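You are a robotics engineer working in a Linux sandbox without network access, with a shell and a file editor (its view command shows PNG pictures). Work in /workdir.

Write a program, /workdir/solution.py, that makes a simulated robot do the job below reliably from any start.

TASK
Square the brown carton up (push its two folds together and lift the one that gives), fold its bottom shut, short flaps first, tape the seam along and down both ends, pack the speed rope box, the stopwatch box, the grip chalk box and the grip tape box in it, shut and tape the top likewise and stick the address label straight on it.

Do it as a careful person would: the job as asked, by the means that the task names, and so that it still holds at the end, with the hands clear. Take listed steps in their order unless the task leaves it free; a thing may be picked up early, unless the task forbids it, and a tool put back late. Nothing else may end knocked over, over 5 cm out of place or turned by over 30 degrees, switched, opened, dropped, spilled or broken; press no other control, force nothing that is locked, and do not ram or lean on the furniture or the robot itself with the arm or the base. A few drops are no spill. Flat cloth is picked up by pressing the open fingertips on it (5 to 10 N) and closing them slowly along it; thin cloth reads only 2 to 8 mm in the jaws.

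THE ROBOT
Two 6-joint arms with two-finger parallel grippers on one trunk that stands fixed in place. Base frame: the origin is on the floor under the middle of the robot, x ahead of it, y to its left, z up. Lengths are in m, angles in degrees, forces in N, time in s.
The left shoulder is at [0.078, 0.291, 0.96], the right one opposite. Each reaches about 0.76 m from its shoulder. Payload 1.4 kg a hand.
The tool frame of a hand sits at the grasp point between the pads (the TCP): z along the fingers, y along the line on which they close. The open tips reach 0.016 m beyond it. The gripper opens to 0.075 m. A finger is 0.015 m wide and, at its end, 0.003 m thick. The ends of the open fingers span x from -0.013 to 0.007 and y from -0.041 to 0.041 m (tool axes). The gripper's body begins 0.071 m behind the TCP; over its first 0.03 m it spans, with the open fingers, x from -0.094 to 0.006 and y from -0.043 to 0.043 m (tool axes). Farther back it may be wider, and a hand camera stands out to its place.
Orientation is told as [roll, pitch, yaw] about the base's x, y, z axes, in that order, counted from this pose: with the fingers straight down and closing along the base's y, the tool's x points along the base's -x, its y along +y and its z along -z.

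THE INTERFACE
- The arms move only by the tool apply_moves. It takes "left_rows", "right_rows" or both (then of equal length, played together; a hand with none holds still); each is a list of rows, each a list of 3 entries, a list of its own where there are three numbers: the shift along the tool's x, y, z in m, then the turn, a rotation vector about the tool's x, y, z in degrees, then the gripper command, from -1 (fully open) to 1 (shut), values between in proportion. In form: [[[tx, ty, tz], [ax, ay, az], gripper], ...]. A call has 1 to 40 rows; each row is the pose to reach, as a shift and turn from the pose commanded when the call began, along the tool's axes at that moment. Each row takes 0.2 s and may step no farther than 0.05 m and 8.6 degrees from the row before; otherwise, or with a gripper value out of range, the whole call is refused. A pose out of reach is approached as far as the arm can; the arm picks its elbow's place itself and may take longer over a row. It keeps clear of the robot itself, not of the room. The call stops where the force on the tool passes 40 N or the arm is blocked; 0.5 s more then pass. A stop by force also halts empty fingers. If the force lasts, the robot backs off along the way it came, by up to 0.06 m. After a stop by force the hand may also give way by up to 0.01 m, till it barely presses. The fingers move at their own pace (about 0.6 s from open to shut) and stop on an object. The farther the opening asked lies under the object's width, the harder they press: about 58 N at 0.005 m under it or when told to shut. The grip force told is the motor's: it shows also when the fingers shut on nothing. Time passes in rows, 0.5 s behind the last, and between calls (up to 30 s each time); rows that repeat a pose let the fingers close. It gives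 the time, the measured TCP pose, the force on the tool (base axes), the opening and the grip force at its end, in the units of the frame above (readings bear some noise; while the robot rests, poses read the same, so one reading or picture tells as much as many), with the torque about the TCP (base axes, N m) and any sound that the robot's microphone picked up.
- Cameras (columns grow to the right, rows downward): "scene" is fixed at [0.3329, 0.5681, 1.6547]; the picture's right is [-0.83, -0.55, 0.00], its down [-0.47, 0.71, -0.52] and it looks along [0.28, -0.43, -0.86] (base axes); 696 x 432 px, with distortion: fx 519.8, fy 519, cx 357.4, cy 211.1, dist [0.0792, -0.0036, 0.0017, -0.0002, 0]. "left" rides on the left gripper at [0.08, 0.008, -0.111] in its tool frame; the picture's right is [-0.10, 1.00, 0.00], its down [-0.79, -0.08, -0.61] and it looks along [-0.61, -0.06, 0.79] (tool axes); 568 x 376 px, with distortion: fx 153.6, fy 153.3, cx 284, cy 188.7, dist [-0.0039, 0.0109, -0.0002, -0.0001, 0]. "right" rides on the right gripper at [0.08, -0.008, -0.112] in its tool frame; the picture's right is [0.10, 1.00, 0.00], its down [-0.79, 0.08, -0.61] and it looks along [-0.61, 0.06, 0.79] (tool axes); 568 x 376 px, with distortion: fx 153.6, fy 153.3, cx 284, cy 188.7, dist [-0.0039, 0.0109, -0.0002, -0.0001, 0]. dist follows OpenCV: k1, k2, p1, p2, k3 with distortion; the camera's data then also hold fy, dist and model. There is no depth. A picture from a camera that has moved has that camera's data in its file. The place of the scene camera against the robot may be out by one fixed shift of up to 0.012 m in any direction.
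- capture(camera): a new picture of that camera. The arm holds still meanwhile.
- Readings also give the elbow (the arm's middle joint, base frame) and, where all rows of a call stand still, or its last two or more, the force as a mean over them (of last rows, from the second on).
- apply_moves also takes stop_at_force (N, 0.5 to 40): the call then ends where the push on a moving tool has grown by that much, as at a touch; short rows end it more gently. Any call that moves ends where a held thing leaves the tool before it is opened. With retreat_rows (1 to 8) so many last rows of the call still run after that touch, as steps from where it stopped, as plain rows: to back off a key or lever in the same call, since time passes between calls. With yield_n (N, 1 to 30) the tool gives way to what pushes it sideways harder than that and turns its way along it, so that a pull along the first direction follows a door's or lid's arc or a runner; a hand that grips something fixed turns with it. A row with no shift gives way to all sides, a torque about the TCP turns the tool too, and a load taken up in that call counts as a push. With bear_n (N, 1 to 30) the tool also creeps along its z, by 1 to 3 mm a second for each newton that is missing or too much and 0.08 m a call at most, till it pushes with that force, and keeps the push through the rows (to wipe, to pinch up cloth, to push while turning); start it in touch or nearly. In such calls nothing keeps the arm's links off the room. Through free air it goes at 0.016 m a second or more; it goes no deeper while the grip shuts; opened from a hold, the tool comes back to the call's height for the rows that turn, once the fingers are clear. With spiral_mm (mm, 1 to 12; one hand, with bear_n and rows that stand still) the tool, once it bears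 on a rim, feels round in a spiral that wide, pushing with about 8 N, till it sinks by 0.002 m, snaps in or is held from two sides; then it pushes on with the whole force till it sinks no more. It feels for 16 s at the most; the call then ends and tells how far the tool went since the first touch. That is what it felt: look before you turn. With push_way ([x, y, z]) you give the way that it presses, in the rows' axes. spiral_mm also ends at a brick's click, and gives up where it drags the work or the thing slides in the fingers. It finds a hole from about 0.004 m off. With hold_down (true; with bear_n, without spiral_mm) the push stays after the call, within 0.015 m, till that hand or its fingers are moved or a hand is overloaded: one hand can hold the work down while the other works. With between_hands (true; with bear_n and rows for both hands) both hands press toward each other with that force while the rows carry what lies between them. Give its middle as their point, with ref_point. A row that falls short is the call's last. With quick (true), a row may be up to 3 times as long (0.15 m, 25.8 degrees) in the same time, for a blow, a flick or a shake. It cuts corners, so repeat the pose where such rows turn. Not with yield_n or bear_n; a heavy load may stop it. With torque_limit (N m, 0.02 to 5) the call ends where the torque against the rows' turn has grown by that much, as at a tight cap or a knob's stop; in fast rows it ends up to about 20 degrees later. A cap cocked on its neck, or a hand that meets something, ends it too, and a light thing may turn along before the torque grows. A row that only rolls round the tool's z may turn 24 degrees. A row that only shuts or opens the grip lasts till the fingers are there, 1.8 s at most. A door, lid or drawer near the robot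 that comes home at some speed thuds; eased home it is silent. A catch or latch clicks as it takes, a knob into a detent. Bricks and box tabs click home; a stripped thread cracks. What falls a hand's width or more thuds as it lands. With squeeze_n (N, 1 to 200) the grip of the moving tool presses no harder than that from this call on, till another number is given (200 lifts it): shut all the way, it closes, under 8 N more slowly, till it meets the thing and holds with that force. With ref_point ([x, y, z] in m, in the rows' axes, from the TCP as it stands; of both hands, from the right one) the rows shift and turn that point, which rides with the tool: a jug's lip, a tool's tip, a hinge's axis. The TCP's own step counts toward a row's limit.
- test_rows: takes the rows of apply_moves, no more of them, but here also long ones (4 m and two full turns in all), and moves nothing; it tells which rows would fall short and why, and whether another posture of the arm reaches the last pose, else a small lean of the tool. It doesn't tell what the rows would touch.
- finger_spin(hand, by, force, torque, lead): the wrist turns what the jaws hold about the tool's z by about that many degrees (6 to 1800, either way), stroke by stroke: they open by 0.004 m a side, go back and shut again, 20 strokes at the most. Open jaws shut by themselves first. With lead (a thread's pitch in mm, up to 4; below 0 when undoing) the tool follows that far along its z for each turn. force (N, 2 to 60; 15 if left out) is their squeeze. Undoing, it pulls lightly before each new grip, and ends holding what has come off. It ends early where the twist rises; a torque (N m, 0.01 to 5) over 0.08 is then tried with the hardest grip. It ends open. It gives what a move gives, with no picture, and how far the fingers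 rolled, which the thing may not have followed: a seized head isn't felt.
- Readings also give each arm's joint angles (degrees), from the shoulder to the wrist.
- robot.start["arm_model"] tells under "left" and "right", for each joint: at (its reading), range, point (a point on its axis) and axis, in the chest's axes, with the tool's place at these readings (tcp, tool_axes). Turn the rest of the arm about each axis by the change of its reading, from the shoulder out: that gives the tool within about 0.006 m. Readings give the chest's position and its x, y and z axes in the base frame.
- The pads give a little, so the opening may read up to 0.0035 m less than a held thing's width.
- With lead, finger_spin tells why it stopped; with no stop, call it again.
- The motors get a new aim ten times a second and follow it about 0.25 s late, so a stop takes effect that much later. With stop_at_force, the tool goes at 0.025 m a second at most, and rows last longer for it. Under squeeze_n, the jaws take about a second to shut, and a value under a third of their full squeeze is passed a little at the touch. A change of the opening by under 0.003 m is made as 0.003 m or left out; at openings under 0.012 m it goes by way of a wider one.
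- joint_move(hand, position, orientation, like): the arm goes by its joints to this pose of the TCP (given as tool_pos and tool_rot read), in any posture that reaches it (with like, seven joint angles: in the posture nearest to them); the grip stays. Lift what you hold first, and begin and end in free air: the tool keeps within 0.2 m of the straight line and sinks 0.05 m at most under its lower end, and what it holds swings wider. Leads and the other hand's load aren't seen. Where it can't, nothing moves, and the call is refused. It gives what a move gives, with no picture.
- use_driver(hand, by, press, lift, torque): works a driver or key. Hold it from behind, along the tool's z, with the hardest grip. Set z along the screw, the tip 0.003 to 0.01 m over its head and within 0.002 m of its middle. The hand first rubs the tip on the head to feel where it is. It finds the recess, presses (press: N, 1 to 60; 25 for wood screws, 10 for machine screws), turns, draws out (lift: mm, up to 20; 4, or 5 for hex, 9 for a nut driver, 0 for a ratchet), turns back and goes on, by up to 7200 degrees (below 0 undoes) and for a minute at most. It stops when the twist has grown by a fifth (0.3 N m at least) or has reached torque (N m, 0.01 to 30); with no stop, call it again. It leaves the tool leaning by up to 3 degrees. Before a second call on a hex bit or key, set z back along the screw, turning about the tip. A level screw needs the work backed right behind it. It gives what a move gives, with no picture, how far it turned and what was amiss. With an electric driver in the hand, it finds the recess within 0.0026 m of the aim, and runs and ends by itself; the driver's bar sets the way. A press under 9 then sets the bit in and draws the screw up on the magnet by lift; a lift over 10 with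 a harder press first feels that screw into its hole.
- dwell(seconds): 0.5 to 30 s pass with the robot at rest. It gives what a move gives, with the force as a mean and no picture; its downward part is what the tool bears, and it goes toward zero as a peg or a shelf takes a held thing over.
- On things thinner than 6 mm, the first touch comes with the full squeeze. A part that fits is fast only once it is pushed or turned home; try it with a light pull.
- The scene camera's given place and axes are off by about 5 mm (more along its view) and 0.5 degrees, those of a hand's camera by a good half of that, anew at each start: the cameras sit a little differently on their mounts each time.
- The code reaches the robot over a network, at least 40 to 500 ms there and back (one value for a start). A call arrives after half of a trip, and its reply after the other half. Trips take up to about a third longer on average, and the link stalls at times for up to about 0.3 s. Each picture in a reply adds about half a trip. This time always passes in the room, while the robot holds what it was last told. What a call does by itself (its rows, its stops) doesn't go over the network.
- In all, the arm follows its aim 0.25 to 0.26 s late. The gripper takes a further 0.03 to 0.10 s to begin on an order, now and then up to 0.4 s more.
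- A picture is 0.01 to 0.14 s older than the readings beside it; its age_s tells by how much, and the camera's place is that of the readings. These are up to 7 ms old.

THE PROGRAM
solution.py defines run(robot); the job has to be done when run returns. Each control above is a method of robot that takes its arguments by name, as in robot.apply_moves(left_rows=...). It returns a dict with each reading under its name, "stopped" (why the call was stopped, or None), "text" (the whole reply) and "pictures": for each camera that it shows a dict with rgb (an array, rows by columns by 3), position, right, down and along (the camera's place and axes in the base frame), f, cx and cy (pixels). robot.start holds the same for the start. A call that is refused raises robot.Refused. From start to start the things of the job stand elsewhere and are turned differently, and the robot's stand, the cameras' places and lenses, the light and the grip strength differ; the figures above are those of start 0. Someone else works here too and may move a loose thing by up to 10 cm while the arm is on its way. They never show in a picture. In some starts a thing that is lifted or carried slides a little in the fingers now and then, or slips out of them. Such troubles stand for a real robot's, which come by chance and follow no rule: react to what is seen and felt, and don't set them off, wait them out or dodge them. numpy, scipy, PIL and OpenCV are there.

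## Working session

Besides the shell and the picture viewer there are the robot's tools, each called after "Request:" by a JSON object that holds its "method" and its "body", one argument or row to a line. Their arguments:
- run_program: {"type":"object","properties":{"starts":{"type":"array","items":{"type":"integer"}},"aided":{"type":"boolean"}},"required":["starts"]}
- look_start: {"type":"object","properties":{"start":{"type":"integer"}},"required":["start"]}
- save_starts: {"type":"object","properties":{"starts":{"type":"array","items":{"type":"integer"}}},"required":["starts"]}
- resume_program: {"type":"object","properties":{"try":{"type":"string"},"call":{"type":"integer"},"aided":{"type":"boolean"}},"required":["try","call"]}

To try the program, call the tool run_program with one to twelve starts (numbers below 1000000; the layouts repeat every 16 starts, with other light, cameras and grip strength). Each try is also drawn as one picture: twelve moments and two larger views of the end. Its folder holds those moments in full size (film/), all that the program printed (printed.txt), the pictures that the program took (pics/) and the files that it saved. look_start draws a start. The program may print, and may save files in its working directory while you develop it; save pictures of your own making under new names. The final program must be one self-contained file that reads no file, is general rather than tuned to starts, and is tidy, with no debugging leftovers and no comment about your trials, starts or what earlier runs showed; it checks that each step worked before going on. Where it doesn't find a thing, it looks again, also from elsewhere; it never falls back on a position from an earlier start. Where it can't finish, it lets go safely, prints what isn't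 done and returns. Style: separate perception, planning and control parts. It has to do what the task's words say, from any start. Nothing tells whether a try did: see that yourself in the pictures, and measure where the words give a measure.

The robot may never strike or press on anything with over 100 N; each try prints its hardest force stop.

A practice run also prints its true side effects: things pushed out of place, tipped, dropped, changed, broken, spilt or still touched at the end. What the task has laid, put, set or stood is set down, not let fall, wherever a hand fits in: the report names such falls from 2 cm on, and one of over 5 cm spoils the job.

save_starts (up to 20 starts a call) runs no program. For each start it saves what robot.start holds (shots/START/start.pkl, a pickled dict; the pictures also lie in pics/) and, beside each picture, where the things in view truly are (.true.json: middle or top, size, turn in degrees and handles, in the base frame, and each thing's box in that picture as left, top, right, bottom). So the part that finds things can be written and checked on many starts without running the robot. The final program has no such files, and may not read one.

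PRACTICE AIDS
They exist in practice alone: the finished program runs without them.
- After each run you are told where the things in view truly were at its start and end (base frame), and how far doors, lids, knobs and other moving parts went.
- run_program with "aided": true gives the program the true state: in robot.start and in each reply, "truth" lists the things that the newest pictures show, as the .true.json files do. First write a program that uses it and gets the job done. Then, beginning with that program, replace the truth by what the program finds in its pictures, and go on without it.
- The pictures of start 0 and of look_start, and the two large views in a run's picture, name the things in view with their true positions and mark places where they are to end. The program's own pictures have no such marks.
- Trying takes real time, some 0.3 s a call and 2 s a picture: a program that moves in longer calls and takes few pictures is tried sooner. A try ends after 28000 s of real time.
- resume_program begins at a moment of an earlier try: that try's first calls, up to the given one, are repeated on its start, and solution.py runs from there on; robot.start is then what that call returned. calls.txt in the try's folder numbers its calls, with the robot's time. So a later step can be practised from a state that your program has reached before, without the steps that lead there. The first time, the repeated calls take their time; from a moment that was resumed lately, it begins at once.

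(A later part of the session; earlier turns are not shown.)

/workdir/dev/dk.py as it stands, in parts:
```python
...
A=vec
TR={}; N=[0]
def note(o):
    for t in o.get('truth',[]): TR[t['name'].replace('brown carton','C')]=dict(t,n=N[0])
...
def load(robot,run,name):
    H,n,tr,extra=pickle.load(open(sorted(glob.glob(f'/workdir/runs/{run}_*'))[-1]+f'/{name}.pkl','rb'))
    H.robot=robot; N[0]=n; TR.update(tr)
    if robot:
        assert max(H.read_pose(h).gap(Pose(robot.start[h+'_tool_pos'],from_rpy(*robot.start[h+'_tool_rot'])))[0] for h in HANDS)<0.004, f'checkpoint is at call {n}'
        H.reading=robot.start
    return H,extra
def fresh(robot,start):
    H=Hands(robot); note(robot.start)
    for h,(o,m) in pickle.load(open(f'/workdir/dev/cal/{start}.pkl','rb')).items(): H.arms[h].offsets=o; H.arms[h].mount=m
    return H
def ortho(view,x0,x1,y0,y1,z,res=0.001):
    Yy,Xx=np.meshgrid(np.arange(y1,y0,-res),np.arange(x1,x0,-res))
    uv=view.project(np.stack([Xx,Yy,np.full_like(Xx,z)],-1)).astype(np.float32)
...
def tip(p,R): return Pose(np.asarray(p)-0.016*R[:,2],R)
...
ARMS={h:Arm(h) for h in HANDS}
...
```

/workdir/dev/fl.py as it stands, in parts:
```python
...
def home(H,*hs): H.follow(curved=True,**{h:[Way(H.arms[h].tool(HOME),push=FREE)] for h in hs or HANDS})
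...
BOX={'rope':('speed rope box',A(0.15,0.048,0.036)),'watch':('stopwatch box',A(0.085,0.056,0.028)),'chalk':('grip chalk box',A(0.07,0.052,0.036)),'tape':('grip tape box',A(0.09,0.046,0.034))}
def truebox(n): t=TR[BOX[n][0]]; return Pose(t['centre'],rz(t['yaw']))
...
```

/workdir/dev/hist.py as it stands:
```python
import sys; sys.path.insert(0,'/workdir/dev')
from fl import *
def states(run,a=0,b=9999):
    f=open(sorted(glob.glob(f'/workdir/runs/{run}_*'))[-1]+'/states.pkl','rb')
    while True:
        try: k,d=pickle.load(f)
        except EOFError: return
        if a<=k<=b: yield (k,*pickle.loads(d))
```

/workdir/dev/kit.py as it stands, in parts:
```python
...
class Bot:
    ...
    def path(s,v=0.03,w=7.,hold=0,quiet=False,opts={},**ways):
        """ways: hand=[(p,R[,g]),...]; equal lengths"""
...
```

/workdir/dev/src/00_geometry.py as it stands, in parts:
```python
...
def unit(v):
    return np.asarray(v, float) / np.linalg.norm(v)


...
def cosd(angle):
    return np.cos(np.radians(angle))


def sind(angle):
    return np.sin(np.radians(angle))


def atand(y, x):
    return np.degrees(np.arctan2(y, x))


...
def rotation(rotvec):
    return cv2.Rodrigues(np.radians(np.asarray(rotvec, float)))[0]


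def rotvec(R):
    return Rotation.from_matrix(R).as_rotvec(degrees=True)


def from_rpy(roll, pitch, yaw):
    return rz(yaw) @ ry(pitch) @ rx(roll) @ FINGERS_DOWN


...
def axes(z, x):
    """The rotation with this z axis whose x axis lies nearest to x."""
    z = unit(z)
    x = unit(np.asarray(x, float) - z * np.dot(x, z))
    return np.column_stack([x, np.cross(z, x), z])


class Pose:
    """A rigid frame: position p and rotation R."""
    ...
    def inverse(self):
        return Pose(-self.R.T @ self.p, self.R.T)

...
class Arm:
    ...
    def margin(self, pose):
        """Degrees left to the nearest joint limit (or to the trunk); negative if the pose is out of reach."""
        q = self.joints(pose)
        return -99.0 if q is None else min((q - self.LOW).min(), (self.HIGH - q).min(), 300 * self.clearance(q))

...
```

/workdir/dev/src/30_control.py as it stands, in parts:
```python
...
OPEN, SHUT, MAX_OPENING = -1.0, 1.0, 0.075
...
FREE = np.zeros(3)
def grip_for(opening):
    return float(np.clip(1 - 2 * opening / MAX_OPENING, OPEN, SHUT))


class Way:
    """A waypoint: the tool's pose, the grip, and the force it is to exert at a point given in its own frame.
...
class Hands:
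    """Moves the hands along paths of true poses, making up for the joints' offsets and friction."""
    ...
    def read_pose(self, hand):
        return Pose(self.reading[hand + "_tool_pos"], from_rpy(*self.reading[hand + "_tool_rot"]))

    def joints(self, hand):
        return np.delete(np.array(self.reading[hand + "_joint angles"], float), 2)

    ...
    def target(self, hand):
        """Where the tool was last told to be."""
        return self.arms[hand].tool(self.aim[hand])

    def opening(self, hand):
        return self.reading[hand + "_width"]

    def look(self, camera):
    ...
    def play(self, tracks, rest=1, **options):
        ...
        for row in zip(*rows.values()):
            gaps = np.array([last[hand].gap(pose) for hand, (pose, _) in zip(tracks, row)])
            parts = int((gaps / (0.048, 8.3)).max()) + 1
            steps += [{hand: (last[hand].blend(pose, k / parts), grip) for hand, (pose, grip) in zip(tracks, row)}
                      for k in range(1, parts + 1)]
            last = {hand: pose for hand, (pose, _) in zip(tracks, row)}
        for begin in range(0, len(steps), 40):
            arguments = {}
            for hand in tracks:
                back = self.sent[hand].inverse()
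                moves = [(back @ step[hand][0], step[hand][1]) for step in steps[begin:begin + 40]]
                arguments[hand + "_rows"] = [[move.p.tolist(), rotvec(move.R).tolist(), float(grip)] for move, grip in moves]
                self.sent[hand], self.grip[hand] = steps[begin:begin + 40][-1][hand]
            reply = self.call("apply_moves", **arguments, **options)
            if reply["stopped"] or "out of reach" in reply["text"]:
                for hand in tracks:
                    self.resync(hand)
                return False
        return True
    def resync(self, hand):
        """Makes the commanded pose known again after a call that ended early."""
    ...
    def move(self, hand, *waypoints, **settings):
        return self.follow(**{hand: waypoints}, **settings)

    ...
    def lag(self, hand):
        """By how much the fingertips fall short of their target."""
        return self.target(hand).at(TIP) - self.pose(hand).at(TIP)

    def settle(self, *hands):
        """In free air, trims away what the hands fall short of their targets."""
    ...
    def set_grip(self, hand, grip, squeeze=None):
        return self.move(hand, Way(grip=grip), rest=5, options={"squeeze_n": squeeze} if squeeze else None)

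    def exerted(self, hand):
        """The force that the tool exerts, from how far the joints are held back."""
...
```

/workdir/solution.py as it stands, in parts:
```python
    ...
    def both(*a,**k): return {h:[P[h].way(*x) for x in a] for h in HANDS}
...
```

Request:
{"method": "resume_program", "body": {
  "try": "072_start9",
  "call": 421,
  "aided": true
}}

```text
start 9: the program crashed; ended at 936 s after 59 calls; force stops 0; side effects: none; picture: runs/075_start9/film.png
truly, at the start (base frame, m): brown carton middle [0.385, 0.005, 0.724], turned -90.0 degrees; speed rope box middle [0.447, 0.346, 0.738], turned 101.0 degrees; brown carton inside top [0.343, 0.005, 0.8], turned -90.0 degrees; stopwatch box middle [0.315, 0.2, 0.734], turned 3.0 degrees; grip chalk box middle [0.476, 0.181, 0.738], turned 15.0 degrees; grip tape box middle [0.598, 0.126, 0.737], turned -85.0 degrees; address label middle [0.586, -0.26, 0.795], turned -90.0 degrees; red tape gun middle [0.414, -0.426, 0.749], turned 10.0 degrees; brown carton left bottom flap middle [0.303, 0.03, 0.73], turned to 0.0 degrees (shut 90.0, open 0.0); brown carton left wall middle [0.385, 0.03, 0.73], turned to 2.0 degrees (shut 90.0, open 0.0); brown carton front bottom flap middle [0.299, 0.005, 0.724], turned to 0.0 degrees (shut 90.0, open 0.0); brown carton left top flap middle [0.467, 0.03, 0.73], turned to 0.0 degrees (shut 90.0, open 0.0); brown carton front top flap middle [0.471, 0.005, 0.724], turned to 0.0 degrees (shut 90.0, open 0.0); brown carton right bottom flap middle [0.303, -0.17, 0.726], turned to -0.0 degrees (shut 90.0, open 0.0); game ball middle [0.305, -0.715, 0.733], turned 90.0 degrees; brown carton right wall middle [0.385, -0.17, 0.726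], turned to 2.0 degrees (shut 90.0, open 0.0)
truly, at the end (base frame, m): brown carton middle [0.423, -0.268, 0.772], turned 180.0 degrees; speed rope box middle [0.348, 0.111, 0.74], turned 20.0 degrees; brown carton inside top [0.423, -0.191, 0.73], turned 180.0 degrees; stopwatch box middle [0.315, 0.2, 0.734], turned 3.0 degrees; grip chalk box middle [0.457, -0.218, 0.755], turned -90.0 degrees; grip tape box middle [0.598, 0.123, 0.737], turned -85.0 degrees; address label middle [0.586, -0.26, 0.795], turned -90.0 degrees; brown carton front top flap middle [0.423, -0.301, 0.84], turned to -59.2 degrees (shut 90.0, open 0.0); brown carton right top flap middle [0.318, -0.191, 0.854], turned to -1.0 degrees (shut 90.0, open 0.0); brown carton left top flap middle [0.522, -0.192, 0.854], turned to -0.0 degrees (shut 90.0, open 0.0); brown carton back top flap middle [0.418, -0.08, 0.836], turned to -65.4 degrees (shut 90.0, open 0.0); brown carton right wall middle [0.318, -0.191, 0.772], turned to 87.4 degrees (shut 90.0, open 0.0); brown carton left wall middle [0.522, -0.192, 0.772], turned to 87.4 degrees (shut 90.0, open 0.0); brown carton back wall middle [0.418, -0.115, 0.772], turned to 92.6 degrees (shut 90.0, open 0.0); brown carton front bottom flap middle [0.423, -0.23, 0.724], turned to 90.0 degrees (shut 90.0, open 0.0); brown carton right bottom flap middle [0.357, -0.189, 0.727], turned to 89.7 degrees (shut 90.0, open 0.0)
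truly, parts that move: brown carton left bottom flap turns from 90 (shut) to 0 (open) degrees: 0 at the start, 0 to 89.8 on the way, 89.7 at the end; brown carton left wall turns from 90 (shut) to 0 (open) degrees: 2 at the start, 2 to 87.4 on the way, 87.4 at the end; brown carton front bottom flap turns from 90 (shut) to 0 (open) degrees: 0 at the start, 0 to 90 on the way, 90 at the end; brown carton left top flap turns from 90 (shut) to 0 (open) degrees: 0 at the start, 0 to 0 on the way, -0 at the end; brown carton front top flap turns from 90 (shut) to 0 (open) degrees: 0 at the start, -112.4 to 0.3 on the way, -59.2 at the end; brown carton right bottom flap turns from 90 (shut) to 0 (open) degrees: -0 at the start, -0 to 89.8 on the way, 89.7 at the end; brown carton right wall turns from 90 (shut) to 0 (open) degrees: 2 at the start, 2 to 87.4 on the way, 87.4 at the end; brown carton right top flap turns from 90 (shut) to 0 (open) degrees: 0.3 at the start, -2.5 to 0.3 on the way, -1 at the end
  grab left 0.047 14.6
  weight [ 0.4 -0.4  0.1]
0.047
   !! 437 apply_moves stopped in row 9 (right hand): the held thing left the tool; the commanded pose is now the measured one ['stopped in row 9 (right hand): the held thing left the tool; the commanded pose is now the measured one']
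  grab left 0.0516 9.7
  weight [-1.  -1.2 -7.2]
0.0351
#469 out [ 0.42  -0.192] 0 [0.  0.1 0.2] [-0. -0. -1.] -59.2     chalk [37, -26, 25] y-90 t90
  grab left 0.0 45.3
  weight [ 3.  -3.4 -8.8]
Traceback (most recent call last):
  File "solution.py", line 23, in run
    size=BOX[n][1]; g=boxgrasp(n,-0.012,0.012,-9); B=fetch(n,g)
                                                     ~~~~~^^^^^
  File "solution.py", line 12, in fetch
    H.move(h,Way(ez(P+0.2*Z),OPEN),curved=True); H.move(h,ez(P+0.05*Z)); H.move(h,P,speed=0.06,rest=2); H.set_grip(h,SHUT,25); print(H.opening(h))
    ~~~~~~^^^^^^^^^^^^^^^^^^^^^^^^^^^^^^^^^^^^^
  File "/workdir/dev/src/30_control.py", line 169, in move
    return self.follow(**{hand: waypoints}, **settings)
           ~~~~~~~~~~~^^^^^^^^^^^^^^^^^^^^^^^^^^^^^^^^^
  File "/workdir/dev/src/30_control.py", line 148, in follow
    q = self.reach(hand, pose) if way.pose else q_before
        ~~~~~~~~~~^^^^^^^^^^^^
  File "/workdir/dev/src/30_control.py", line 165, in reach
    raise Failed(f"the {hand} hand cannot reach {np.round(pose.p, 3).tolist()}")
sol.Failed: the right hand cannot reach [0.597, 0.137, 0.958]
```

```bash
cd /workdir/dev; cat > h1.py <<'E'
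from hist import *
for k,H,tr,keep in states('075',434,452):
    o=''
    for h in HANDS:
        d=H.sent[h].inverse()@H.read_pose(h); o+=f' {h[0]} {np.round((H.read_pose(h).p-H.sent[h].p)*1e3)} {np.round(rotvec(d.R),1)} z {H.read_pose(h).p[2]:.4f} w {H.opening(h)}'
    print(k,o,H.reading['text'].split('\n')[0][:50] if H.reading.get('stopped') else '')
E
python3 h1.py
```

```text
434  l [ 7.  1. -3.] [-0.6 -0.3 -0.3] z 1.0160 w 0.0661 r [-3. -5.  5.] [ 0.   0.9 -0.1] z 0.8091 w 0.0751 
435  l [ 7.  1. -3.] [-0.6 -0.3 -0.3] z 1.0159 w 0.0661 r [ 5.  4. 14.] [-1.5 -0.6 -0.3] z 0.7629 w 0.0751 
436  l [ 7.  1. -3.] [-0.6 -0.3 -0.3] z 1.0160 w 0.0661 r [ 3.  2. 11.] [-1.2 -0.3 -0.3] z 0.7599 w 0.047 
437  l [ 7.  1. -3.] [-0.6 -0.3 -0.3] z 1.0156 w 0.0661 r [  1.   2. -42.] [3.  1.9 0.6] z 0.9441 w 0.0151 clock: 813.6
438  l [ 7.  1. -3.] [-0.6 -0.3 -0.3] z 1.0156 w 0.0661 r [  0.   2. -42.] [3.  1.9 0.6] z 0.9441 w 0.0 
439  l [ 7.  1. -3.] [-0.6 -0.3 -0.3] z 1.0156 w 0.0661 r [ 4.  6. -6.] [-0.6  0.2  0.6] z 0.9687 w 0.0 
440  l [ 7.  1. -3.] [-0.6 -0.3 -0.3] z 1.0156 w 0.0661 r [4. 5. 8.] [-0.7 -0.9  0.1] z 0.7763 w 0.0 
441  l [ 7.  1. -3.] [-0.6 -0.3 -0.3] z 1.0156 w 0.0661 r [3. 4. 8.] [-0.6 -0.8  0.2] z 0.7737 w 0.0563 
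442  l [ 7.  1. -3.] [-0.6 -0.3 -0.3] z 1.0156 w 0.0661 r [ -3.   1. -12.] [0.2 1.8 0.2] z 0.9359 w 0.0563 
443  l [ 7.  1. -3.] [-0.6 -0.3 -0.3] z 1.0156 w 0.0661 r [-1.  5. -5.] [ 1.3  0.6 -1.7] z 0.9381 w 0.0751 
444  l [ 7.  1. -3.] [-0.6 -0.3 -0.3] z 1.0156 w 0.0661 r [5. 2. 8.] [-1.   1.1 -0. ] z 0.7761 w 0.0751 
445  l [ 7.  1. -3.] [-0.6 -0.3 -0.3] z 1.0156 w 0.0661 r [ 7. -3.  9.] [-1.6 -0.5 -0.3] z 0.7749 w 0.0751 
446  l [ 7.  1. -3.] [-0.6 -0.3 -0.3] z 1.0156 w 0.0661 r [ -2.  -1. -11.] [ 1.4  0.4 -0.4] z 0.9399 w 0.0751 
447  l [ 7.  1. -3.] [-0.6 -0.3 -0.3] z 1.0156 w 0.0661 r [ -7.   2. -14.] [0.6 3.2 0.5] z 1.0160 w 0.0751 
448  l [3. 5. 1.] [-0.1  0.6  0.4] z 0.8168 w 0.0742 r [ -6.   1. -14.] [0.6 3.1 0.3] z 1.0167 w 0.0751 
449  l [15.  3.  9.] [ 0.6 -1.  -0. ] z 0.7488 w 0.0742 r [ -6.   1. -13.] [0.6 3.  0.3] z 1.0171 w 0.0751 
450  l [14.  3.  6.] [ 0.6 -1.  -0. ] z 0.7459 w 0.0516 r [ -6.   1. -13.] [0.6 2.9 0.3] z 1.0177 w 0.0751 
451  l [  6.   6. -20.] [-0.9  1.2  0.2] z 0.8204 w 0.0516 r [ -5.   1. -12.] [0.6 2.8 0.3] z 1.0180 w 0.0751 
452  l [  7.   8. -18.] [-1.7  1.4  0.5] z 0.8157 w 0.0516 r [ -5.   1. -12.] [0.6 2.7 0.3] z 1.0184 w 0.0751 
```

```bash
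cd /workdir/dev
cat an22.py; python3 an22.py; for r in 010 025 033 045 046; do echo "## $r"; tail -n +2 ../runs/${r}_start9/solution.py; done; cat an13.py | head -20
```

```text
import sys; sys.path.insert(0,'/workdir/dev')
from an9 import *
res=0.003; x1,y1=0.95,0.6; ims=[]
def px(p): return (int((y1-p[1])/res),int((x1-p[0])/res))
def rect(im,c,s,yaw,col,t=1):
    P=Pose((c[0],c[1],0),rz(yaw)); cv2.polylines(im,[np.array([px(P.at(a*s[0]/2,b*s[1]/2,0)) for a,b in((1,1),(1,-1),(-1,-1),(-1,1))])],True,col,t)
for k in range(16):
    s=pickle.load(open(f'shots/{k}/start.pkl','rb')); T=truth(k)
    v=View(s['pictures']['scene'],'scene'); im=np.ascontiguousarray(ortho(v,0.2,x1,-0.65,y1,0.722,res))
    for n,t in T.items():
        if 'size' in t and 'carton' not in n.replace('carton leaflet',''): rect(im,t['centre'],t['size'],t['yaw'],(255,0,0) if 'label' in n else (0,0,255))
    rect(im,(0.49,-0.08),(0.205,0.155),145,(255,255,0))
    cv2.putText(im,str(k),(3,18),0,0.6,(255,0,255),2); ims.append(im)
tile(ims,'v/a.png',4,1)
## 010
from dk import *
def run(robot):
    H=fresh(robot,9); C=Pose(TR['C']['centre'],rz(TR['C']['yaw'])); C.p[2]=0.722
    RL=from_rpy(-42,-10,0); u=C.R[:,0]
    def RR(a): return from_rpy(18-0.3*a,-10,0)
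    H.follow(curved=True,left=[Way(tip(C.at(-0.115,0,0.12),RL),SHUT)],right=[Way(tip(C.at(0.275,0,0.12),RR(0)),SHUT)])
    H.follow(left=[tip(C.at(-0.115,0,0.02),RL)],right=[tip(C.at(0.275,0,0.02),RR(0))],rest=3)
    H.follow(left=[Way(tip(C.at(-0.115,0,0.0),RL),push=-2*Z)],right=[tip(C.at(0.275,0,0.003),RR(0))],speed=0.03,rest=3); show(H)
    H.follow(left=[tip(C.at(-0.104,0,0),RL)],right=[tip(C.at(0.253,0,0.003),RR(0))],speed=0.03,rest=3); show(H)
    def ways(a):
        d=C.R@A(0.2+0.15*cosd(a),0,0.15*sind(a)); L=np.linalg.norm(d); d/=L
        F=min(22,0.7*L/(0.03*sind(max(a,1)))+1)
        c=C.at(0.1+0.15*cosd(a),0,0.004+0.15*sind(a)); R=RR(a); at=A(0,0.005,0.010)
        return Way(push=F*(d@u)*u-2*Z),Way(Pose(c-R@at,R),push=-F*d,at=at)
    last=2
    for a in (2,10,20,30,45,60,75,90):
        w=[ways(x) for x in np.linspace(last,a,4)[1:]]; last=a
        H.follow(left=[x[0] for x in w],right=[x[1] for x in w],speed=0.04,rest=2); show(H)
        H.look('right'); carton(a)
    H.look('scene'); H.look('left')
    save('sq',H,C=C)
    for a in (75,60,45):
        w=[ways(x) for x in np.linspace(last,a,4)[1:]]; last=a
        for x in w: x[0].push=-2*Z; x[1].push=FREE
        H.follow(left=[x[0] for x in w],right=[x[1] for x in w],speed=0.04,rest=2); show(H,'right')
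        H.look('right'); carton(a)
    H.shift('right',A(0,-0.05,0.03)); H.look('right'); carton(); H.call('dwell',seconds=10); H.look('scene'); carton()
## 025
from dk import *
def run(robot):
    H,e=load(robot,'010','sq')
    C=Pose(TR['C']['centre'],rz(TR['C']['yaw'])); C.p[2]=0.722
    def way(a,F,out=0):
        d=C.R@A(0.2+0.15*cosd(a),0,0.15*sind(a)); d=unit(unit(d)+0.4*Z)
        c=C.at(0.1+(0.152+out)*cosd(a)+0.003+out,0,0.005+(0.152+out)*sind(a)); R=from_rpy(-9,-10-np.clip(a-96,0,30)*0.7,0); at=A(0,0.005,0.004)
        return Way(Pose(c-R@at,R),push=-F*d,at=at)
    H.move('right',way(102,3),speed=0.04)
    H.move('left',Way(push=FREE),Way(H.target('left')+A(0,0.06,0.07)),H.target('left')+A(-0.05,0.25,0.2))
    H.move('right',*[way(a,3) for a in np.linspace(102,130,7)[1:]],speed=0.04,rest=3); H.look('right'); print(short())
    for a in (120,110,100,90):
        H.move('right',way(a+5,0,0.004),way(a,0,0.004),speed=0.04,rest=3); H.look('right'); print('  back',a,short())
    H.shift('right',A(0,-0.05,0.04),speed=0.08); H.look('right'); print(short()); H.call('dwell',seconds=10); H.look('right'); print(short())
## 033
from dk import *
from an13 import tool,onedge
def run(robot):
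    H=resume(robot,'025',38); a=79.6; h='right'
    C=Pose(TR['C']['centre'],rz(TR['C']['yaw'])); C.p[2]=0.722
    T0=Pose(C.at(0.146*cosd(a),0,0.002+0.146*sind(a)-0.073),C.R)
    g=lambda T,bend,depth=0.055: tool(T,bend,0.0,30,1,depth)
    P=g(T0,45); back=-C.R[:,1]
    H.move(h,Way(P+0.04*back+0.06*Z-0.12*Y,OPEN),P+0.04*back-0.015*Z,curved=True); H.move(h,P-0.015*Z,speed=0.06); H.look(h); carton()
    H.move(h,Way(P,grip_for(0.03)),speed=0.04); H.set_grip(h,SHUT,20); show(H,h); H.look(h); carton(); H.look('left')
    H.load[h]=(0.7,A(0,0,0))
    e0=T0.at(0,0.123,0); e0[2]=0.722; yaw=-90; e1=A(0.45-0.075,-0.06,0.722)
    def T(phi,t,lift): return onedge(e0+t*(e1-e0)+lift*Z,C.yaw+t*(yaw-C.yaw),phi)
    for phi,t,lift,bend,f in ((20,0.3,0,30,0),(33,0.7,0.005,15,0),(33,1,0.005,10,0),(35,1,0,10,1),(50,1,0,0,2),(65,1,0,0,2),(80,1,0,0,1)):
        H.move(h,Way(g(T(phi,t,lift),bend),push=-f*Z),speed=0.08,rest=2); H.look('scene'); print(phi,T(phi,t,lift).at(0,0,-0.073),end=''); carton()
    show(H,h); H.load[h]=None
    H.move(h,*[Way(grip=grip_for(w),push=FREE) for w in (0.015,0.03,0.045,0.06,0.075)],rest=2); H.look('scene'); carton()
    H.move(h,g(T(84,1,0),0,0.11),speed=0.06); H.look(h); H.look('left'); H.look('scene'); carton()
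## 045
from fl import *
def run(robot):
    H=resume(robot,'041',93)
    B=Pose((0.445,-0.054,0.846),rz(-89))
    H.follow(speed=0.05,left=[Way(fold(B,'left',th,out=o)[0],push=FREE) for th,o in ((90,0),(70,0),(60,0.06))],right=[Way(push=-2*Z)]*3)
    take(H,B,'left',-1); H.look('left'); state('front taken'); leave(H,'right'); H.shift('right',A(-0.03,-0.12,0))
    B,a=body(); print(B.p,B.yaw,a); B=Pose(H.pose('left').p,rz(-89)); B=Pose(B.at(0.04,0.076,0),B.R); B.p[2]=0.846; print(B.p)
    crease(H,B,'right',[(0,0,0,.064),(8,.15,0,.064),(16,.25,0,.064),(32,.22,0,.062),(60,.22,0,.058),(90,.22,0,.052),(110,.25,0,.05),(125,.25,0,.05),(140,.25,0,.05)],True)
    take(H,B,'right',-1); leave(H,'left'); H.shift('left',A(0,0.08,0.02))
    crease(H,B,'left',[(62,0,0,.055),(75,.2,0,.055),(90,.22,0,.052),(110,.25,0,.05),(125,.25,0,.05),(140,.25,0,.05)],True)
    H.look('scene')
## 046
from fl import *
def run(robot):
    H=resume(robot,'045',147)
    B=Pose((0.441,-0.052,0.846),rz(-90))
    take(H,B,'left',-1); H.look('left'); state('front taken'); leave(H,'right'); H.shift('right',A(0,-0.1,0))
    crease(H,B,'right',[(5,0,-.046,.064),(10,.15,-.046,.064),(18,.25,-.046,.064),(32,.22,-.04,.062),(45,.22,-.035,.06),(60,.22,-.02,.058),(90,.22,0,.052),(110,.25,0,.05),(125,.25,0,.05),(140,.25,0,.05)],True)
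    H.look('scene')
import sys; sys.path.insert(0,'/workdir/dev')
from dk import *
import itertools
arms={h:Arm(h) for h in HANDS}
def tool(T,bend,w0,lam,cam,depth=0.055):
    F=T@Pose((w0,-0.048,0.073),rx(-bend))
    return F@Pose((0,-depth,0),axes((-sind(lam),cosd(lam),0),(cam,0,0)))
def onedge(e,yaw,phi):
    R=rz(yaw)@rx(-phi); return Pose(e-R@A(0,0.123,-0.075),R)
if __name__=='__main__':
 for x0,y0,yaw in ((0.385,0,-90),(0.366,0,-72),(0.40,-0.02,-109),(0.52,-0.12,-96),(0.435,-0.14,-70)):
  for endyaw,xe in ((-90,0.46),(-60,0.46),(-90,0.5)):
    res=[]
    for h,w0,lam,cam in itertools.product(HANDS,(-0.05,0,0.05),(-40,-20,0,20,40),(1,-1)):
        T0=Pose((x0,y0,0.797),rz(yaw)); e=A(xe,-0.07,0.722)-0.075*rz(endyaw)[:,1]
        ps=[tool(T0,45,w0,lam,cam,0.09)+A(0,0,-0.04),tool(T0,45,w0,lam,cam),tool(onedge(e,endyaw,35),15,w0,lam,cam),tool(onedge(e,endyaw,55),0,w0,lam,cam),tool(onedge(e,endyaw,80),0,w0,lam,cam),tool(onedge(e,endyaw,80),0,w0,lam,cam,0.1)]
        m=[arms[h].margin(p) for p in ps]; res.append((round(min(m)),h,w0,lam,cam,np.round(m).astype(int).tolist()))
    print(x0,y0,yaw,endyaw,xe,sorted(res)[::-1][:2])Traceback (most recent call last):
  File "/workdir/dev/an22.py", line 8, in <module>
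    s=pickle.load(open(f'shots/{k}/start.pkl','rb')); T=truth(k)
                  ~~~~^^^^^^^^^^^^^^^^^^^^^^^^^^^^^
FileNotFoundError: [Errno 2] No such file or directory: 'shots/0/start.pkl'
```

View /workdir/v/a.png

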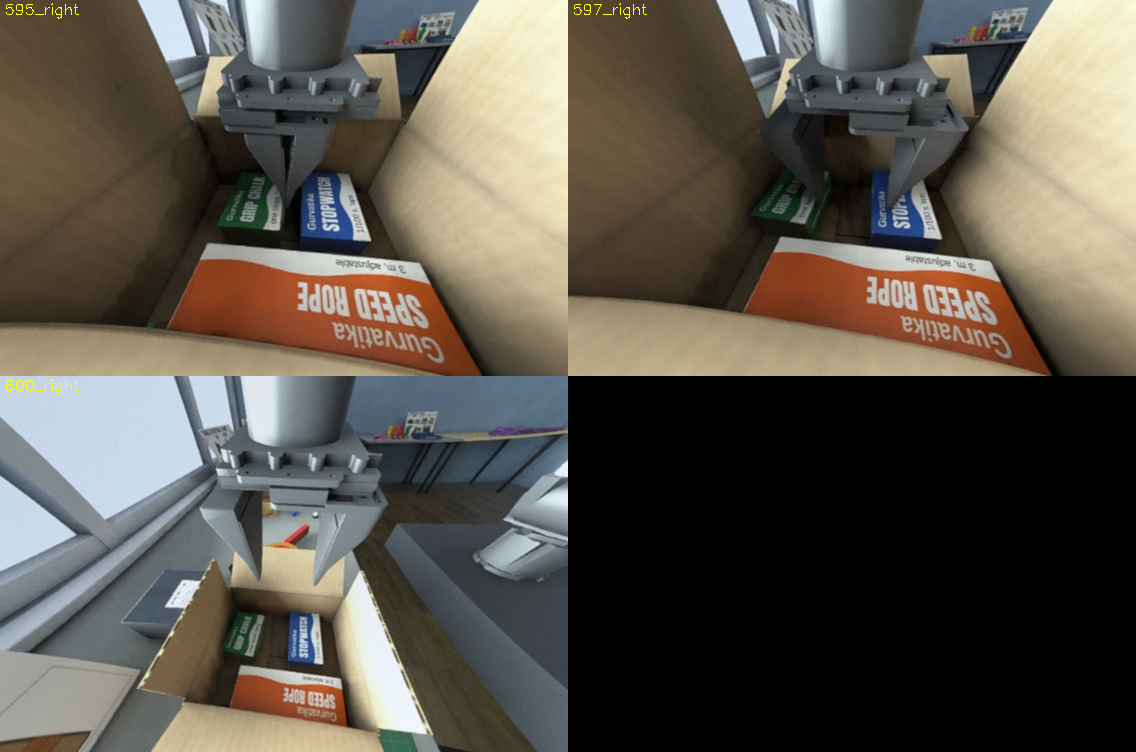

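```bash
cd /workdir; python3 dev/an22.py; cd dev; cat an9.py | head -12; cat ../runs/040_start9/solution.py | tail -n +3 | head -30; cat ../runs/041_start9/solution.py | tail -n +3
```

```text
import sys; sys.path.insert(0,'/workdir/dev')
from dk import *
def truth(k):
    T={}
    for c in ('scene','left','right'):
        d=json.load(open(f'/workdir/shots/{k}/pics/000_{c}.true.json'))
        for t in (d if isinstance(d,list) else d['things']): T[t['name']]=t
    return T
if __name__=='__main__':
  ims=[]; res=0.0028
  for k in range(16):
    s=pickle.load(open(f'shots/{k}/start.pkl','rb')); T=truth(k)
from an13 import tool,onedge
def run(robot):
    H=resume(robot,'038',61); P=H.target('right')
    B=Pose((0.521-0.076,-0.057,0.846),rz(-91)); inw=B.R[:,0]
    def see(tag):
        H.look('left'); state(tag); t=B.local(H.pose('left').at(TIP))-(-0.101,0.076,0.044)
        print('     tip',np.round(t*1e3),'F',np.round(H.exerted('left')@B.R,1))
    def ways(th,M,d,r=0.064,out=0):
        n=cosd(th)*inw-sind(th)*Z; b=np.interp(th,(0,90,120),(52,45,30))
        p=B.at(-0.101,0.076-d,0.044)+r*(sind(th)*inw+cosd(th)*Z)-(0.005+out)*n
        return dict(left=[Way(tip(p,axes(sind(b)*inw-cosd(b)*Z,-Z)),SHUT,M/r*n)],right=[Way(P,push=-M/r*cosd(th)*inw-2*Z)])
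    H.follow(curved=True,**ways(0,0,0.03,0.1,0.06)); H.follow(speed=0.06,**ways(0,0,0.03,out=0.015))
    for th,M,d,r in ((5,.15,.03,.064),(14,.25,.03,.064),(22,.25,.035,.064),(32,.2,.045,.062),(45,.2,.06,.06),(60,.2,.076,.058),(75,.2,.076,.055),(90,.2,.076,.05),(105,.2,.076,.05)):
        H.follow(speed=0.03,rest=3,**ways(th,M,d,r)); see(th)
    for th in (90,75,60): H.follow(speed=0.04,rest=3,**ways(th,0,0.076,0.05)); see(('back',th))
    H.follow(**ways(45,0,0.076,0.05,0.04)); see('free');  H.call('dwell',seconds=15); see('15s')
def run(robot):
    H=resume(robot,'040',81); P=H.target('right')
    B=Pose((0.445,-0.054,0.846),rz(-89)); inw=B.R[:,0]
    def see(tag):
        H.look('left'); state(tag); t=B.local(H.pose('left').at(TIP))-(-0.101,0.076,0.044)
        print('     tip',np.round(t*1e3),'F',np.round(H.exerted('left')@B.R,1))
    def ways(th,M,d=0.076,r=0.052,out=0):
        n=cosd(th)*inw-sind(th)*Z; b=np.interp(th,(0,90,120,150,170),(52,45,22,0,-8))
        p=B.at(-0.101,0.076-d,0.044)+r*(sind(th)*inw+cosd(th)*Z)-(0.005+out)*n
        return dict(left=[Way(tip(p,axes(sind(b)*inw-cosd(b)*Z,-Z-inw)),SHUT,M/r*n)],right=[Way(P,push=-M/r*cosd(th)*inw-2*Z)])
    H.call('dwell',seconds=30); H.call('dwell',seconds=30); see('held')
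    H.follow(speed=0.04,**ways(75,0)); H.follow(**ways(45,0,out=0.03)); see('free')
    H.follow(speed=0.05,**ways(50,0.05)); H.follow(speed=0.05,**ways(70,0.15))
    for th in (90,105,120,135,150):
        H.follow(speed=0.04,rest=3,**ways(th,0.25)); see(th)
    for th in (130,110,90,70): H.follow(speed=0.05,**ways(th,0))
    H.follow(**ways(60,0,out=0.03)); see('free')
```

View /workdir/v/a.png

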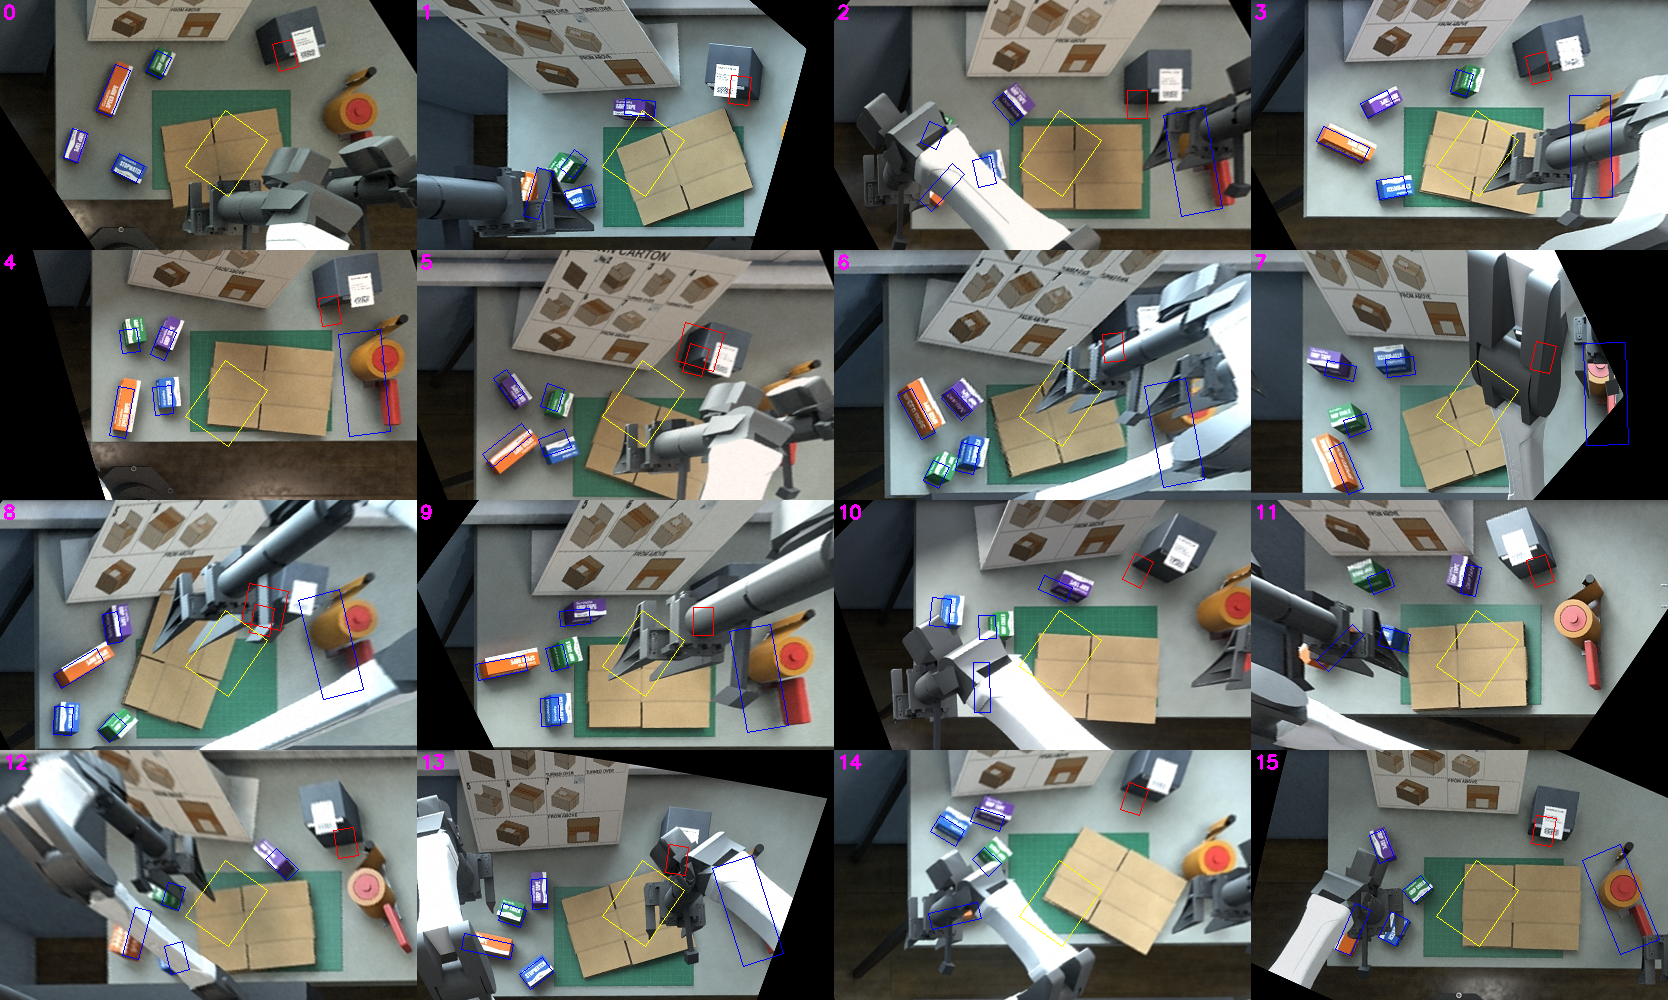

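```bash
cd /workdir; python3 - <<'E'
p='/workdir/dev/src/30_control.py'; s=open(p).read()
s=s.replace("""                for hand in tracks:
                    self.resync(hand)
                return False""","""                for hand in HANDS:
                    self.resync(hand)
                return False""")
open(p,'w').write(s)
E
cat > solution.py <<'E'
import sys; sys.path.insert(0,'/workdir/dev')
from fl import *
def run(robot):
    H=fresh(robot,9); home(H); H.look('left'); H.look('right')
    h='left'; arm=H.arms[h]
    def see(n,tag): H.look(h); t=TR[BOX[n][0]]; print(tag,t['centre'],t['yaw'],t['tilt'],np.round(H.exerted(h),1),np.round(H.lag(h)*1e3))
    for n,lean,f,way in (('tape',52,4,-0.05),('chalk',40,4,0.04)):
        b=truebox(n); d=unit((b.p-arm.base)*A(1,1,0)); R=rotation(lean*np.cross(d,Z))@from_rpy(0,0,atand(d[1],d[0])-90)
        top=b.at(0,0,BOX[n][1][2]/2); print(R[:,2],arm.margin(tip(top,R)))
        H.move(h,Way(tip(top+0.06*Z,R),SHUT),curved=True); H.move(h,tip(top+0.002*Z,R),speed=0.05,rest=2); see(n,'touch'); H.move(h,Way(push=-f*Z),rest=2); see(n,'press')
        u=np.sign(way)*d if n=='tape' else A(1,0,0)
        for s in (0.5,1): H.move(h,Way(tip(top+0.002*Z+s*abs(way)*u,R),push=-f*Z+2*u),speed=0.03,rest=2); see(n,'drag')
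        H.move(h,Way(push=FREE),H.target(h)+0.07*Z)
    home(H,h)
    h='right'; t=TR['address label']; print(t); L=Pose(t['centre'],rz(t['yaw']+90))
    def see(tag): H.look(h); t=TR['address label']; print(tag,{k:v for k,v in t.items() if k not in('name','box','n')},np.round(H.exerted(h),1),H.opening(h),[k for k in TR if 'label' in k])
    g=lambda inc,hd=20:tip(A(-0.03,0,0),rz(hd)@axes((cosd(inc),0,-sind(inc)),(0,-1,0)))
    P=L@g(25); print(ARMS[h].joints(P),ARMS[h].margin(P))
    back=lambda d:P-d*L.R[:,0]
    H.move(h,Way(back(0.05)+0.08*Z,grip_for(0.03)),curved=True); H.move(h,back(0.04),speed=0.06,rest=2); H.settle(h); see('before'); H.move(h,P,speed=0.03,rest=2); see('at')
    H.set_grip(h,SHUT,15); see('shut')
    for d,u in ((0.02,0.003),(0.05,0.008),(0.09,0.02)): H.move(h,back(d)+u*Z,speed=0.03,rest=2); see('pull')
    H.look('scene')
E
python3 dev/mock.py -v | tail -22 | cut -c1-200
```

```text
Traceback (most recent call last):
  File "/workdir/dev/mock.py", line 28, in <module>
    with contextlib.redirect_stdout(out): runpy.run_path('/workdir/solution.py')['run'](m)
                                          ~~~~~~~~~~~~~~~~~~~~~~~~~~~~~~~~~~~~~~~~~~~~~^^^
  File "/workdir/solution.py", line 8, in run
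    b=truebox(n); d=unit((b.p-arm.base)*A(1,1,0)); R=rotation(lean*np.cross(d,Z))@from_rpy(0,0,atand(d[1],d[0])-90)
  File "/workdir/dev/fl.py", line 118, in truebox
    def truebox(n): t=TR[BOX[n][0]]; return Pose(t['centre'],rz(t['yaw']))
                      ~~^^^^^^^^^^^
KeyError: 'grip tape box'
```

```bash
cd /workdir; python3 - <<'E'
p='/workdir/dev/dk.py'; s=open(p).read()
s=s.replace("""    H=Hands(robot); note(robot.start)
""","""    H=Hands(robot); note(robot.start)
    if type(robot).__name__=='Mock':
        for c in ('scene','left','right'):
            d=json.load(open(f'/workdir/shots/{start}/pics/000_{c}.true.json')); note({'truth':d if isinstance(d,list) else d['things']})
""")
open(p,'w').write(s)
E
python3 dev/mock.py -v | tail -22 | cut -c1-200
```

```text
mock ok, calls 39 clock 52.2
[ 0.7498 -0.2425 -0.6157] 34.960511141533246
touch [0.598, 0.126, 0.737] -85.0 0 [ 1.2 -0.  -2.6] [-3.  4.  3.]
press [0.598, 0.126, 0.737] -85.0 0 [1.6 0.4 0.5] [39. -7. 54.]
drag [0.598, 0.126, 0.737] -85.0 0 [ 5.8 -0.5 -5.9] [ 31. -10.  34.]
drag [0.598, 0.126, 0.737] -85.0 0 [ 5.7 -0.4 -5.9] [ 31. -10.  33.]
[ 0.618  -0.1768 -0.766 ] 37.38359800605528
touch [0.476, 0.181, 0.738] 15.0 0 [-3.6  0.   4.6] [ 3. -3.  8.]
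press [0.476, 0.181, 0.738] 15.0 0 [-2.7 -0.3  6.4] [ 34. -12.  34.]
drag [0.476, 0.181, 0.738] 15.0 0 [-5.7  0.   7.8] [13. -6. 22.]
drag [0.476, 0.181, 0.738] 15.0 0 [-5.5  0.   7.6] [14. -6. 23.]
{'name': 'address label', 'centre': [0.586, -0.26, 0.795], 'size': [0.06, 0.085, 0.0], 'yaw': -90.0, 'tilt': 0, 'foot_top_z': [0.794, 0.796], 'n': 0}
[  4.361   43.9533 136.793  -64.9085  75.8585 -96.7471] 21.252858273481323
before {'centre': [0.586, -0.26, 0.795], 'size': [0.06, 0.085, 0.0], 'yaw': -90.0, 'tilt': 0, 'foot_top_z': [0.794, 0.796]} [ 0.  0. -0.] 0.03 ['address label']
at {'centre': [0.586, -0.26, 0.795], 'size': [0.06, 0.085, 0.0], 'yaw': -90.0, 'tilt': 0, 'foot_top_z': [0.794, 0.796]} [-4.3 -0.4  4. ] 0.03 ['address label']
shut {'centre': [0.586, -0.26, 0.795], 'size': [0.06, 0.085, 0.0], 'yaw': -90.0, 'tilt': 0, 'foot_top_z': [0.794, 0.796]} [-4.3 -0.4  4. ] 0.0 ['address label']
pull {'centre': [0.586, -0.26, 0.795], 'size': [0.06, 0.085, 0.0], 'yaw': -90.0, 'tilt': 0, 'foot_top_z': [0.794, 0.796]} [ 6.3  1.  -3.7] 0.0 ['address label']
pull {'centre': [0.586, -0.26, 0.795], 'size': [0.06, 0.085, 0.0], 'yaw': -90.0, 'tilt': 0, 'foot_top_z': [0.794, 0.796]} [ 4.7  0.9 -2.6] 0.0 ['address label']
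pull {'centre': [0.586, -0.26, 0.795], 'size': [0.06, 0.085, 0.0], 'yaw': -90.0, 'tilt': 0, 'foot_top_z': [0.794, 0.796]} [ 3.8  0.9 -2.3] 0.0 ['address label']
```

Request:
{"method": "run_program", "body": {
  "starts": [9],
  "aided": true
}}

```text
start 9: the program ran to its end; ended at 59 s after 38 calls; force stops 0; side effects: pp label is still touched; picture: runs/076_start9/film.png
truly, at the start (base frame, m): brown carton middle [0.385, 0.005, 0.724], turned -90.0 degrees; speed rope box middle [0.447, 0.346, 0.738], turned 101.0 degrees; brown carton inside top [0.343, 0.005, 0.8], turned -90.0 degrees; stopwatch box middle [0.315, 0.2, 0.734], turned 3.0 degrees; grip chalk box middle [0.476, 0.181, 0.738], turned 15.0 degrees; grip tape box middle [0.598, 0.126, 0.737], turned -85.0 degrees; address label middle [0.586, -0.26, 0.795], turned -90.0 degrees; red tape gun middle [0.414, -0.426, 0.749], turned 10.0 degrees; brown carton left bottom flap middle [0.303, 0.03, 0.73], turned to 0.0 degrees (shut 90.0, open 0.0); brown carton left wall middle [0.385, 0.03, 0.73], turned to 2.0 degrees (shut 90.0, open 0.0); brown carton front bottom flap middle [0.299, 0.005, 0.724], turned to 0.0 degrees (shut 90.0, open 0.0); brown carton left top flap middle [0.467, 0.03, 0.73], turned to 0.0 degrees (shut 90.0, open 0.0); brown carton front top flap middle [0.471, 0.005, 0.724], turned to 0.0 degrees (shut 90.0, open 0.0); brown carton right bottom flap middle [0.303, -0.17, 0.726], turned to -0.0 degrees (shut 90.0, open 0.0); game ball middle [0.305, -0.715, 0.733], turned 90.0 degrees; brown carton right wall middle [0.385, -0.17, 0.726], turned to 2.0 degrees (shut 90.0, open 0.0)
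truly, at the end (base frame, m): brown carton middle [0.385, 0.005, 0.724], turned -90.0 degrees; speed rope box middle [0.447, 0.346, 0.738], turned 101.0 degrees; brown carton inside top [0.343, 0.005, 0.8], turned -90.0 degrees; stopwatch box middle [0.315, 0.2, 0.734], turned 3.0 degrees; grip chalk box middle [0.506, 0.184, 0.738], turned 15.0 degrees; grip tape box middle [0.598, 0.126, 0.737], turned -85.0 degrees; address label middle [0.498, -0.261, 0.805], turned -86.0 degrees; brown carton right top flap middle [0.468, -0.17, 0.726], turned to -0.0 degrees (shut 90.0, open 0.0); brown carton right wall middle [0.385, -0.17, 0.726], turned to 2.0 degrees (shut 90.0, open 0.0); brown carton back top flap middle [0.471, -0.145, 0.733], turned to 0.0 degrees (shut 90.0, open 0.0); red tape gun middle [0.414, -0.426, 0.749], turned 10.0 degrees; brown carton back wall middle [0.385, -0.145, 0.733], turned to 178.0 degrees (shut 90.0, open 0.0); label feeder middle [0.626, -0.26, 0.757], turned -90.0 degrees; brown carton right bottom flap middle [0.303, -0.17, 0.726], turned to -0.0 degrees (shut 90.0, open 0.0); brown carton back bottom flap middle [0.299, -0.145, 0.733], turned to 0.0 degrees (shut 90.0, open 0.0); brown carton front top flap middle [0.471, 0.005, 0.724], turned to 0.0 degrees (shut 90.0, open 0.0)
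truly, parts that move: brown carton left bottom flap turns from 90 (shut) to 0 (open) degrees: 0 at the start, 0 to 0 on the way, 0 at the end; brown carton left wall turns from 90 (shut) to 0 (open) degrees: 2 at the start, 2 to 2 on the way, 2 at the end; brown carton front bottom flap turns from 90 (shut) to 0 (open) degrees: 0 at the start, 0 to 0 on the way, 0 at the end; brown carton left top flap turns from 90 (shut) to 0 (open) degrees: 0 at the start, 0 to 0 on the way, 0 at the end; brown carton front top flap turns from 90 (shut) to 0 (open) degrees: 0 at the start, 0 to 0 on the way, 0 at the end; brown carton right bottom flap turns from 90 (shut) to 0 (open) degrees: -0 at the start, -0 to -0 on the way, -0 at the end; brown carton right wall turns from 90 (shut) to 0 (open) degrees: 2 at the start, 2 to 2 on the way, 2 at the end; brown carton back wall turns from 90 (shut) to 0 (open) degrees: 178 at the start, 178 to 178 on the way, 178 at the end
[ 0.7498 -0.2425 -0.6157] 34.960511141533246
touch [0.598, 0.126, 0.737] -85.0 0 [ 0.4 -0.1 -0.5] [ 0. -0.  0.]
press [0.598, 0.126, 0.737] -85.0 0 [ 0.3  0.2 -4. ] [2. 1. 4.]
drag [0.597, 0.126, 0.737] -85.0 1 [-0.6  0.2 -5. ] [ 1. -2.  3.]
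drag [0.598, 0.126, 0.737] -85.0 0 [-0.9 -0.2 -2.9] [12. -9. 19.]
[ 0.6181 -0.1766 -0.766 ] 36.556922836468374
touch [0.467, 0.184, 0.738] 15.0 0 [ 1.  -0.3 -1.6] [-1. -1. -1.]
press [0.467, 0.184, 0.738] 15.0 0 [-0.5  0.1 -3.1] [2. 0. 3.]
drag [0.485, 0.184, 0.738] 15.0 0 [ 2.8  0.  -4.6] [3. 0. 3.]
drag [0.506, 0.184, 0.738] 15.0 0 [ 2.3  0.  -4.1] [ 2. -0.  3.]
{'name': 'address label', 'centre': [0.586, -0.26, 0.795], 'size': [0.06, 0.085, 0.0], 'yaw': -90.0, 'tilt': 0, 'foot_top_z': [0.794, 0.796], 'n': 24}
[  4.361   43.9533 136.793  -64.9085  75.8585 -96.7471] 21.252858273481323
before {'centre': [0.586, -0.26, 0.795], 'size': [0.06, 0.085, 0.0], 'yaw': -90.0, 'tilt': 0, 'foot_top_z': [0.794, 0.796]} [ 2.3  0.1 -1.5] 0.0302 ['address label', 'label feeder']
at {'centre': [0.586, -0.26, 0.795], 'size': [0.06, 0.085, 0.0], 'yaw': -90.0, 'tilt': 0, 'foot_top_z': [0.794, 0.796]} [0.6 0.1 0.3] 0.0302 ['address label', 'label feeder']
shut {'centre': [0.593, -0.256, 0.803], 'size': [0.06, 0.085, 0.0], 'yaw': -85.0, 'tilt': 7, 'foot_top_z': [0.795, 0.812]} [-0.2 -0.2 -0.8] 0.0003 ['address label', 'label feeder']
pull {'centre': [0.571, -0.26, 0.804], 'size': [0.06, 0.085, 0.0], 'yaw': -85.0, 'tilt': 8, 'foot_top_z': [0.794, 0.813]} [ 0.1  0.2 -0.9] 0.0003 ['address label', 'label feeder']
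pull {'centre': [0.542, -0.26, 0.804], 'size': [0.06, 0.085, 0.0], 'yaw': -86.0, 'tilt': 12, 'foot_top_z': [0.792, 0.816]} [-1.5  0.   0.3] 0.0003 ['address label', 'label feeder']
pull {'centre': [0.498, -0.261, 0.805], 'size': [0.06, 0.085, 0.0], 'yaw': -86.0, 'tilt': 30, 'foot_top_z': [0.782, 0.829]} [-0.6  0.1  0.1] 0.0003 ['address label', 'label feeder']
```

```bash
cd /workdir; ls runs/076_start9/pics | grep png | tail -8 | tr '\n' ' '; python3 - <<'E'
import cv2,glob,numpy as np
f=sorted(glob.glob('runs/076_start9/pics/*_right.png'))[-6:]
ims=[cv2.imread(x)[::-1,::-1] for x in (f[0],f[2],f[-1])]
s=cv2.imread(sorted(glob.glob('runs/076_start9/pics/*_scene.png'))[-1]); ims.append(cv2.resize(s,(568,376)))
cv2.imwrite('v/a.png',np.vstack([np.hstack(ims[:2]),np.hstack(ims[2:])]))
E
```

```text
026_left.png 033_right.png 035_right.png 038_right.png 040_right.png 042_right.png 045_right.png 046_scene.png 
```

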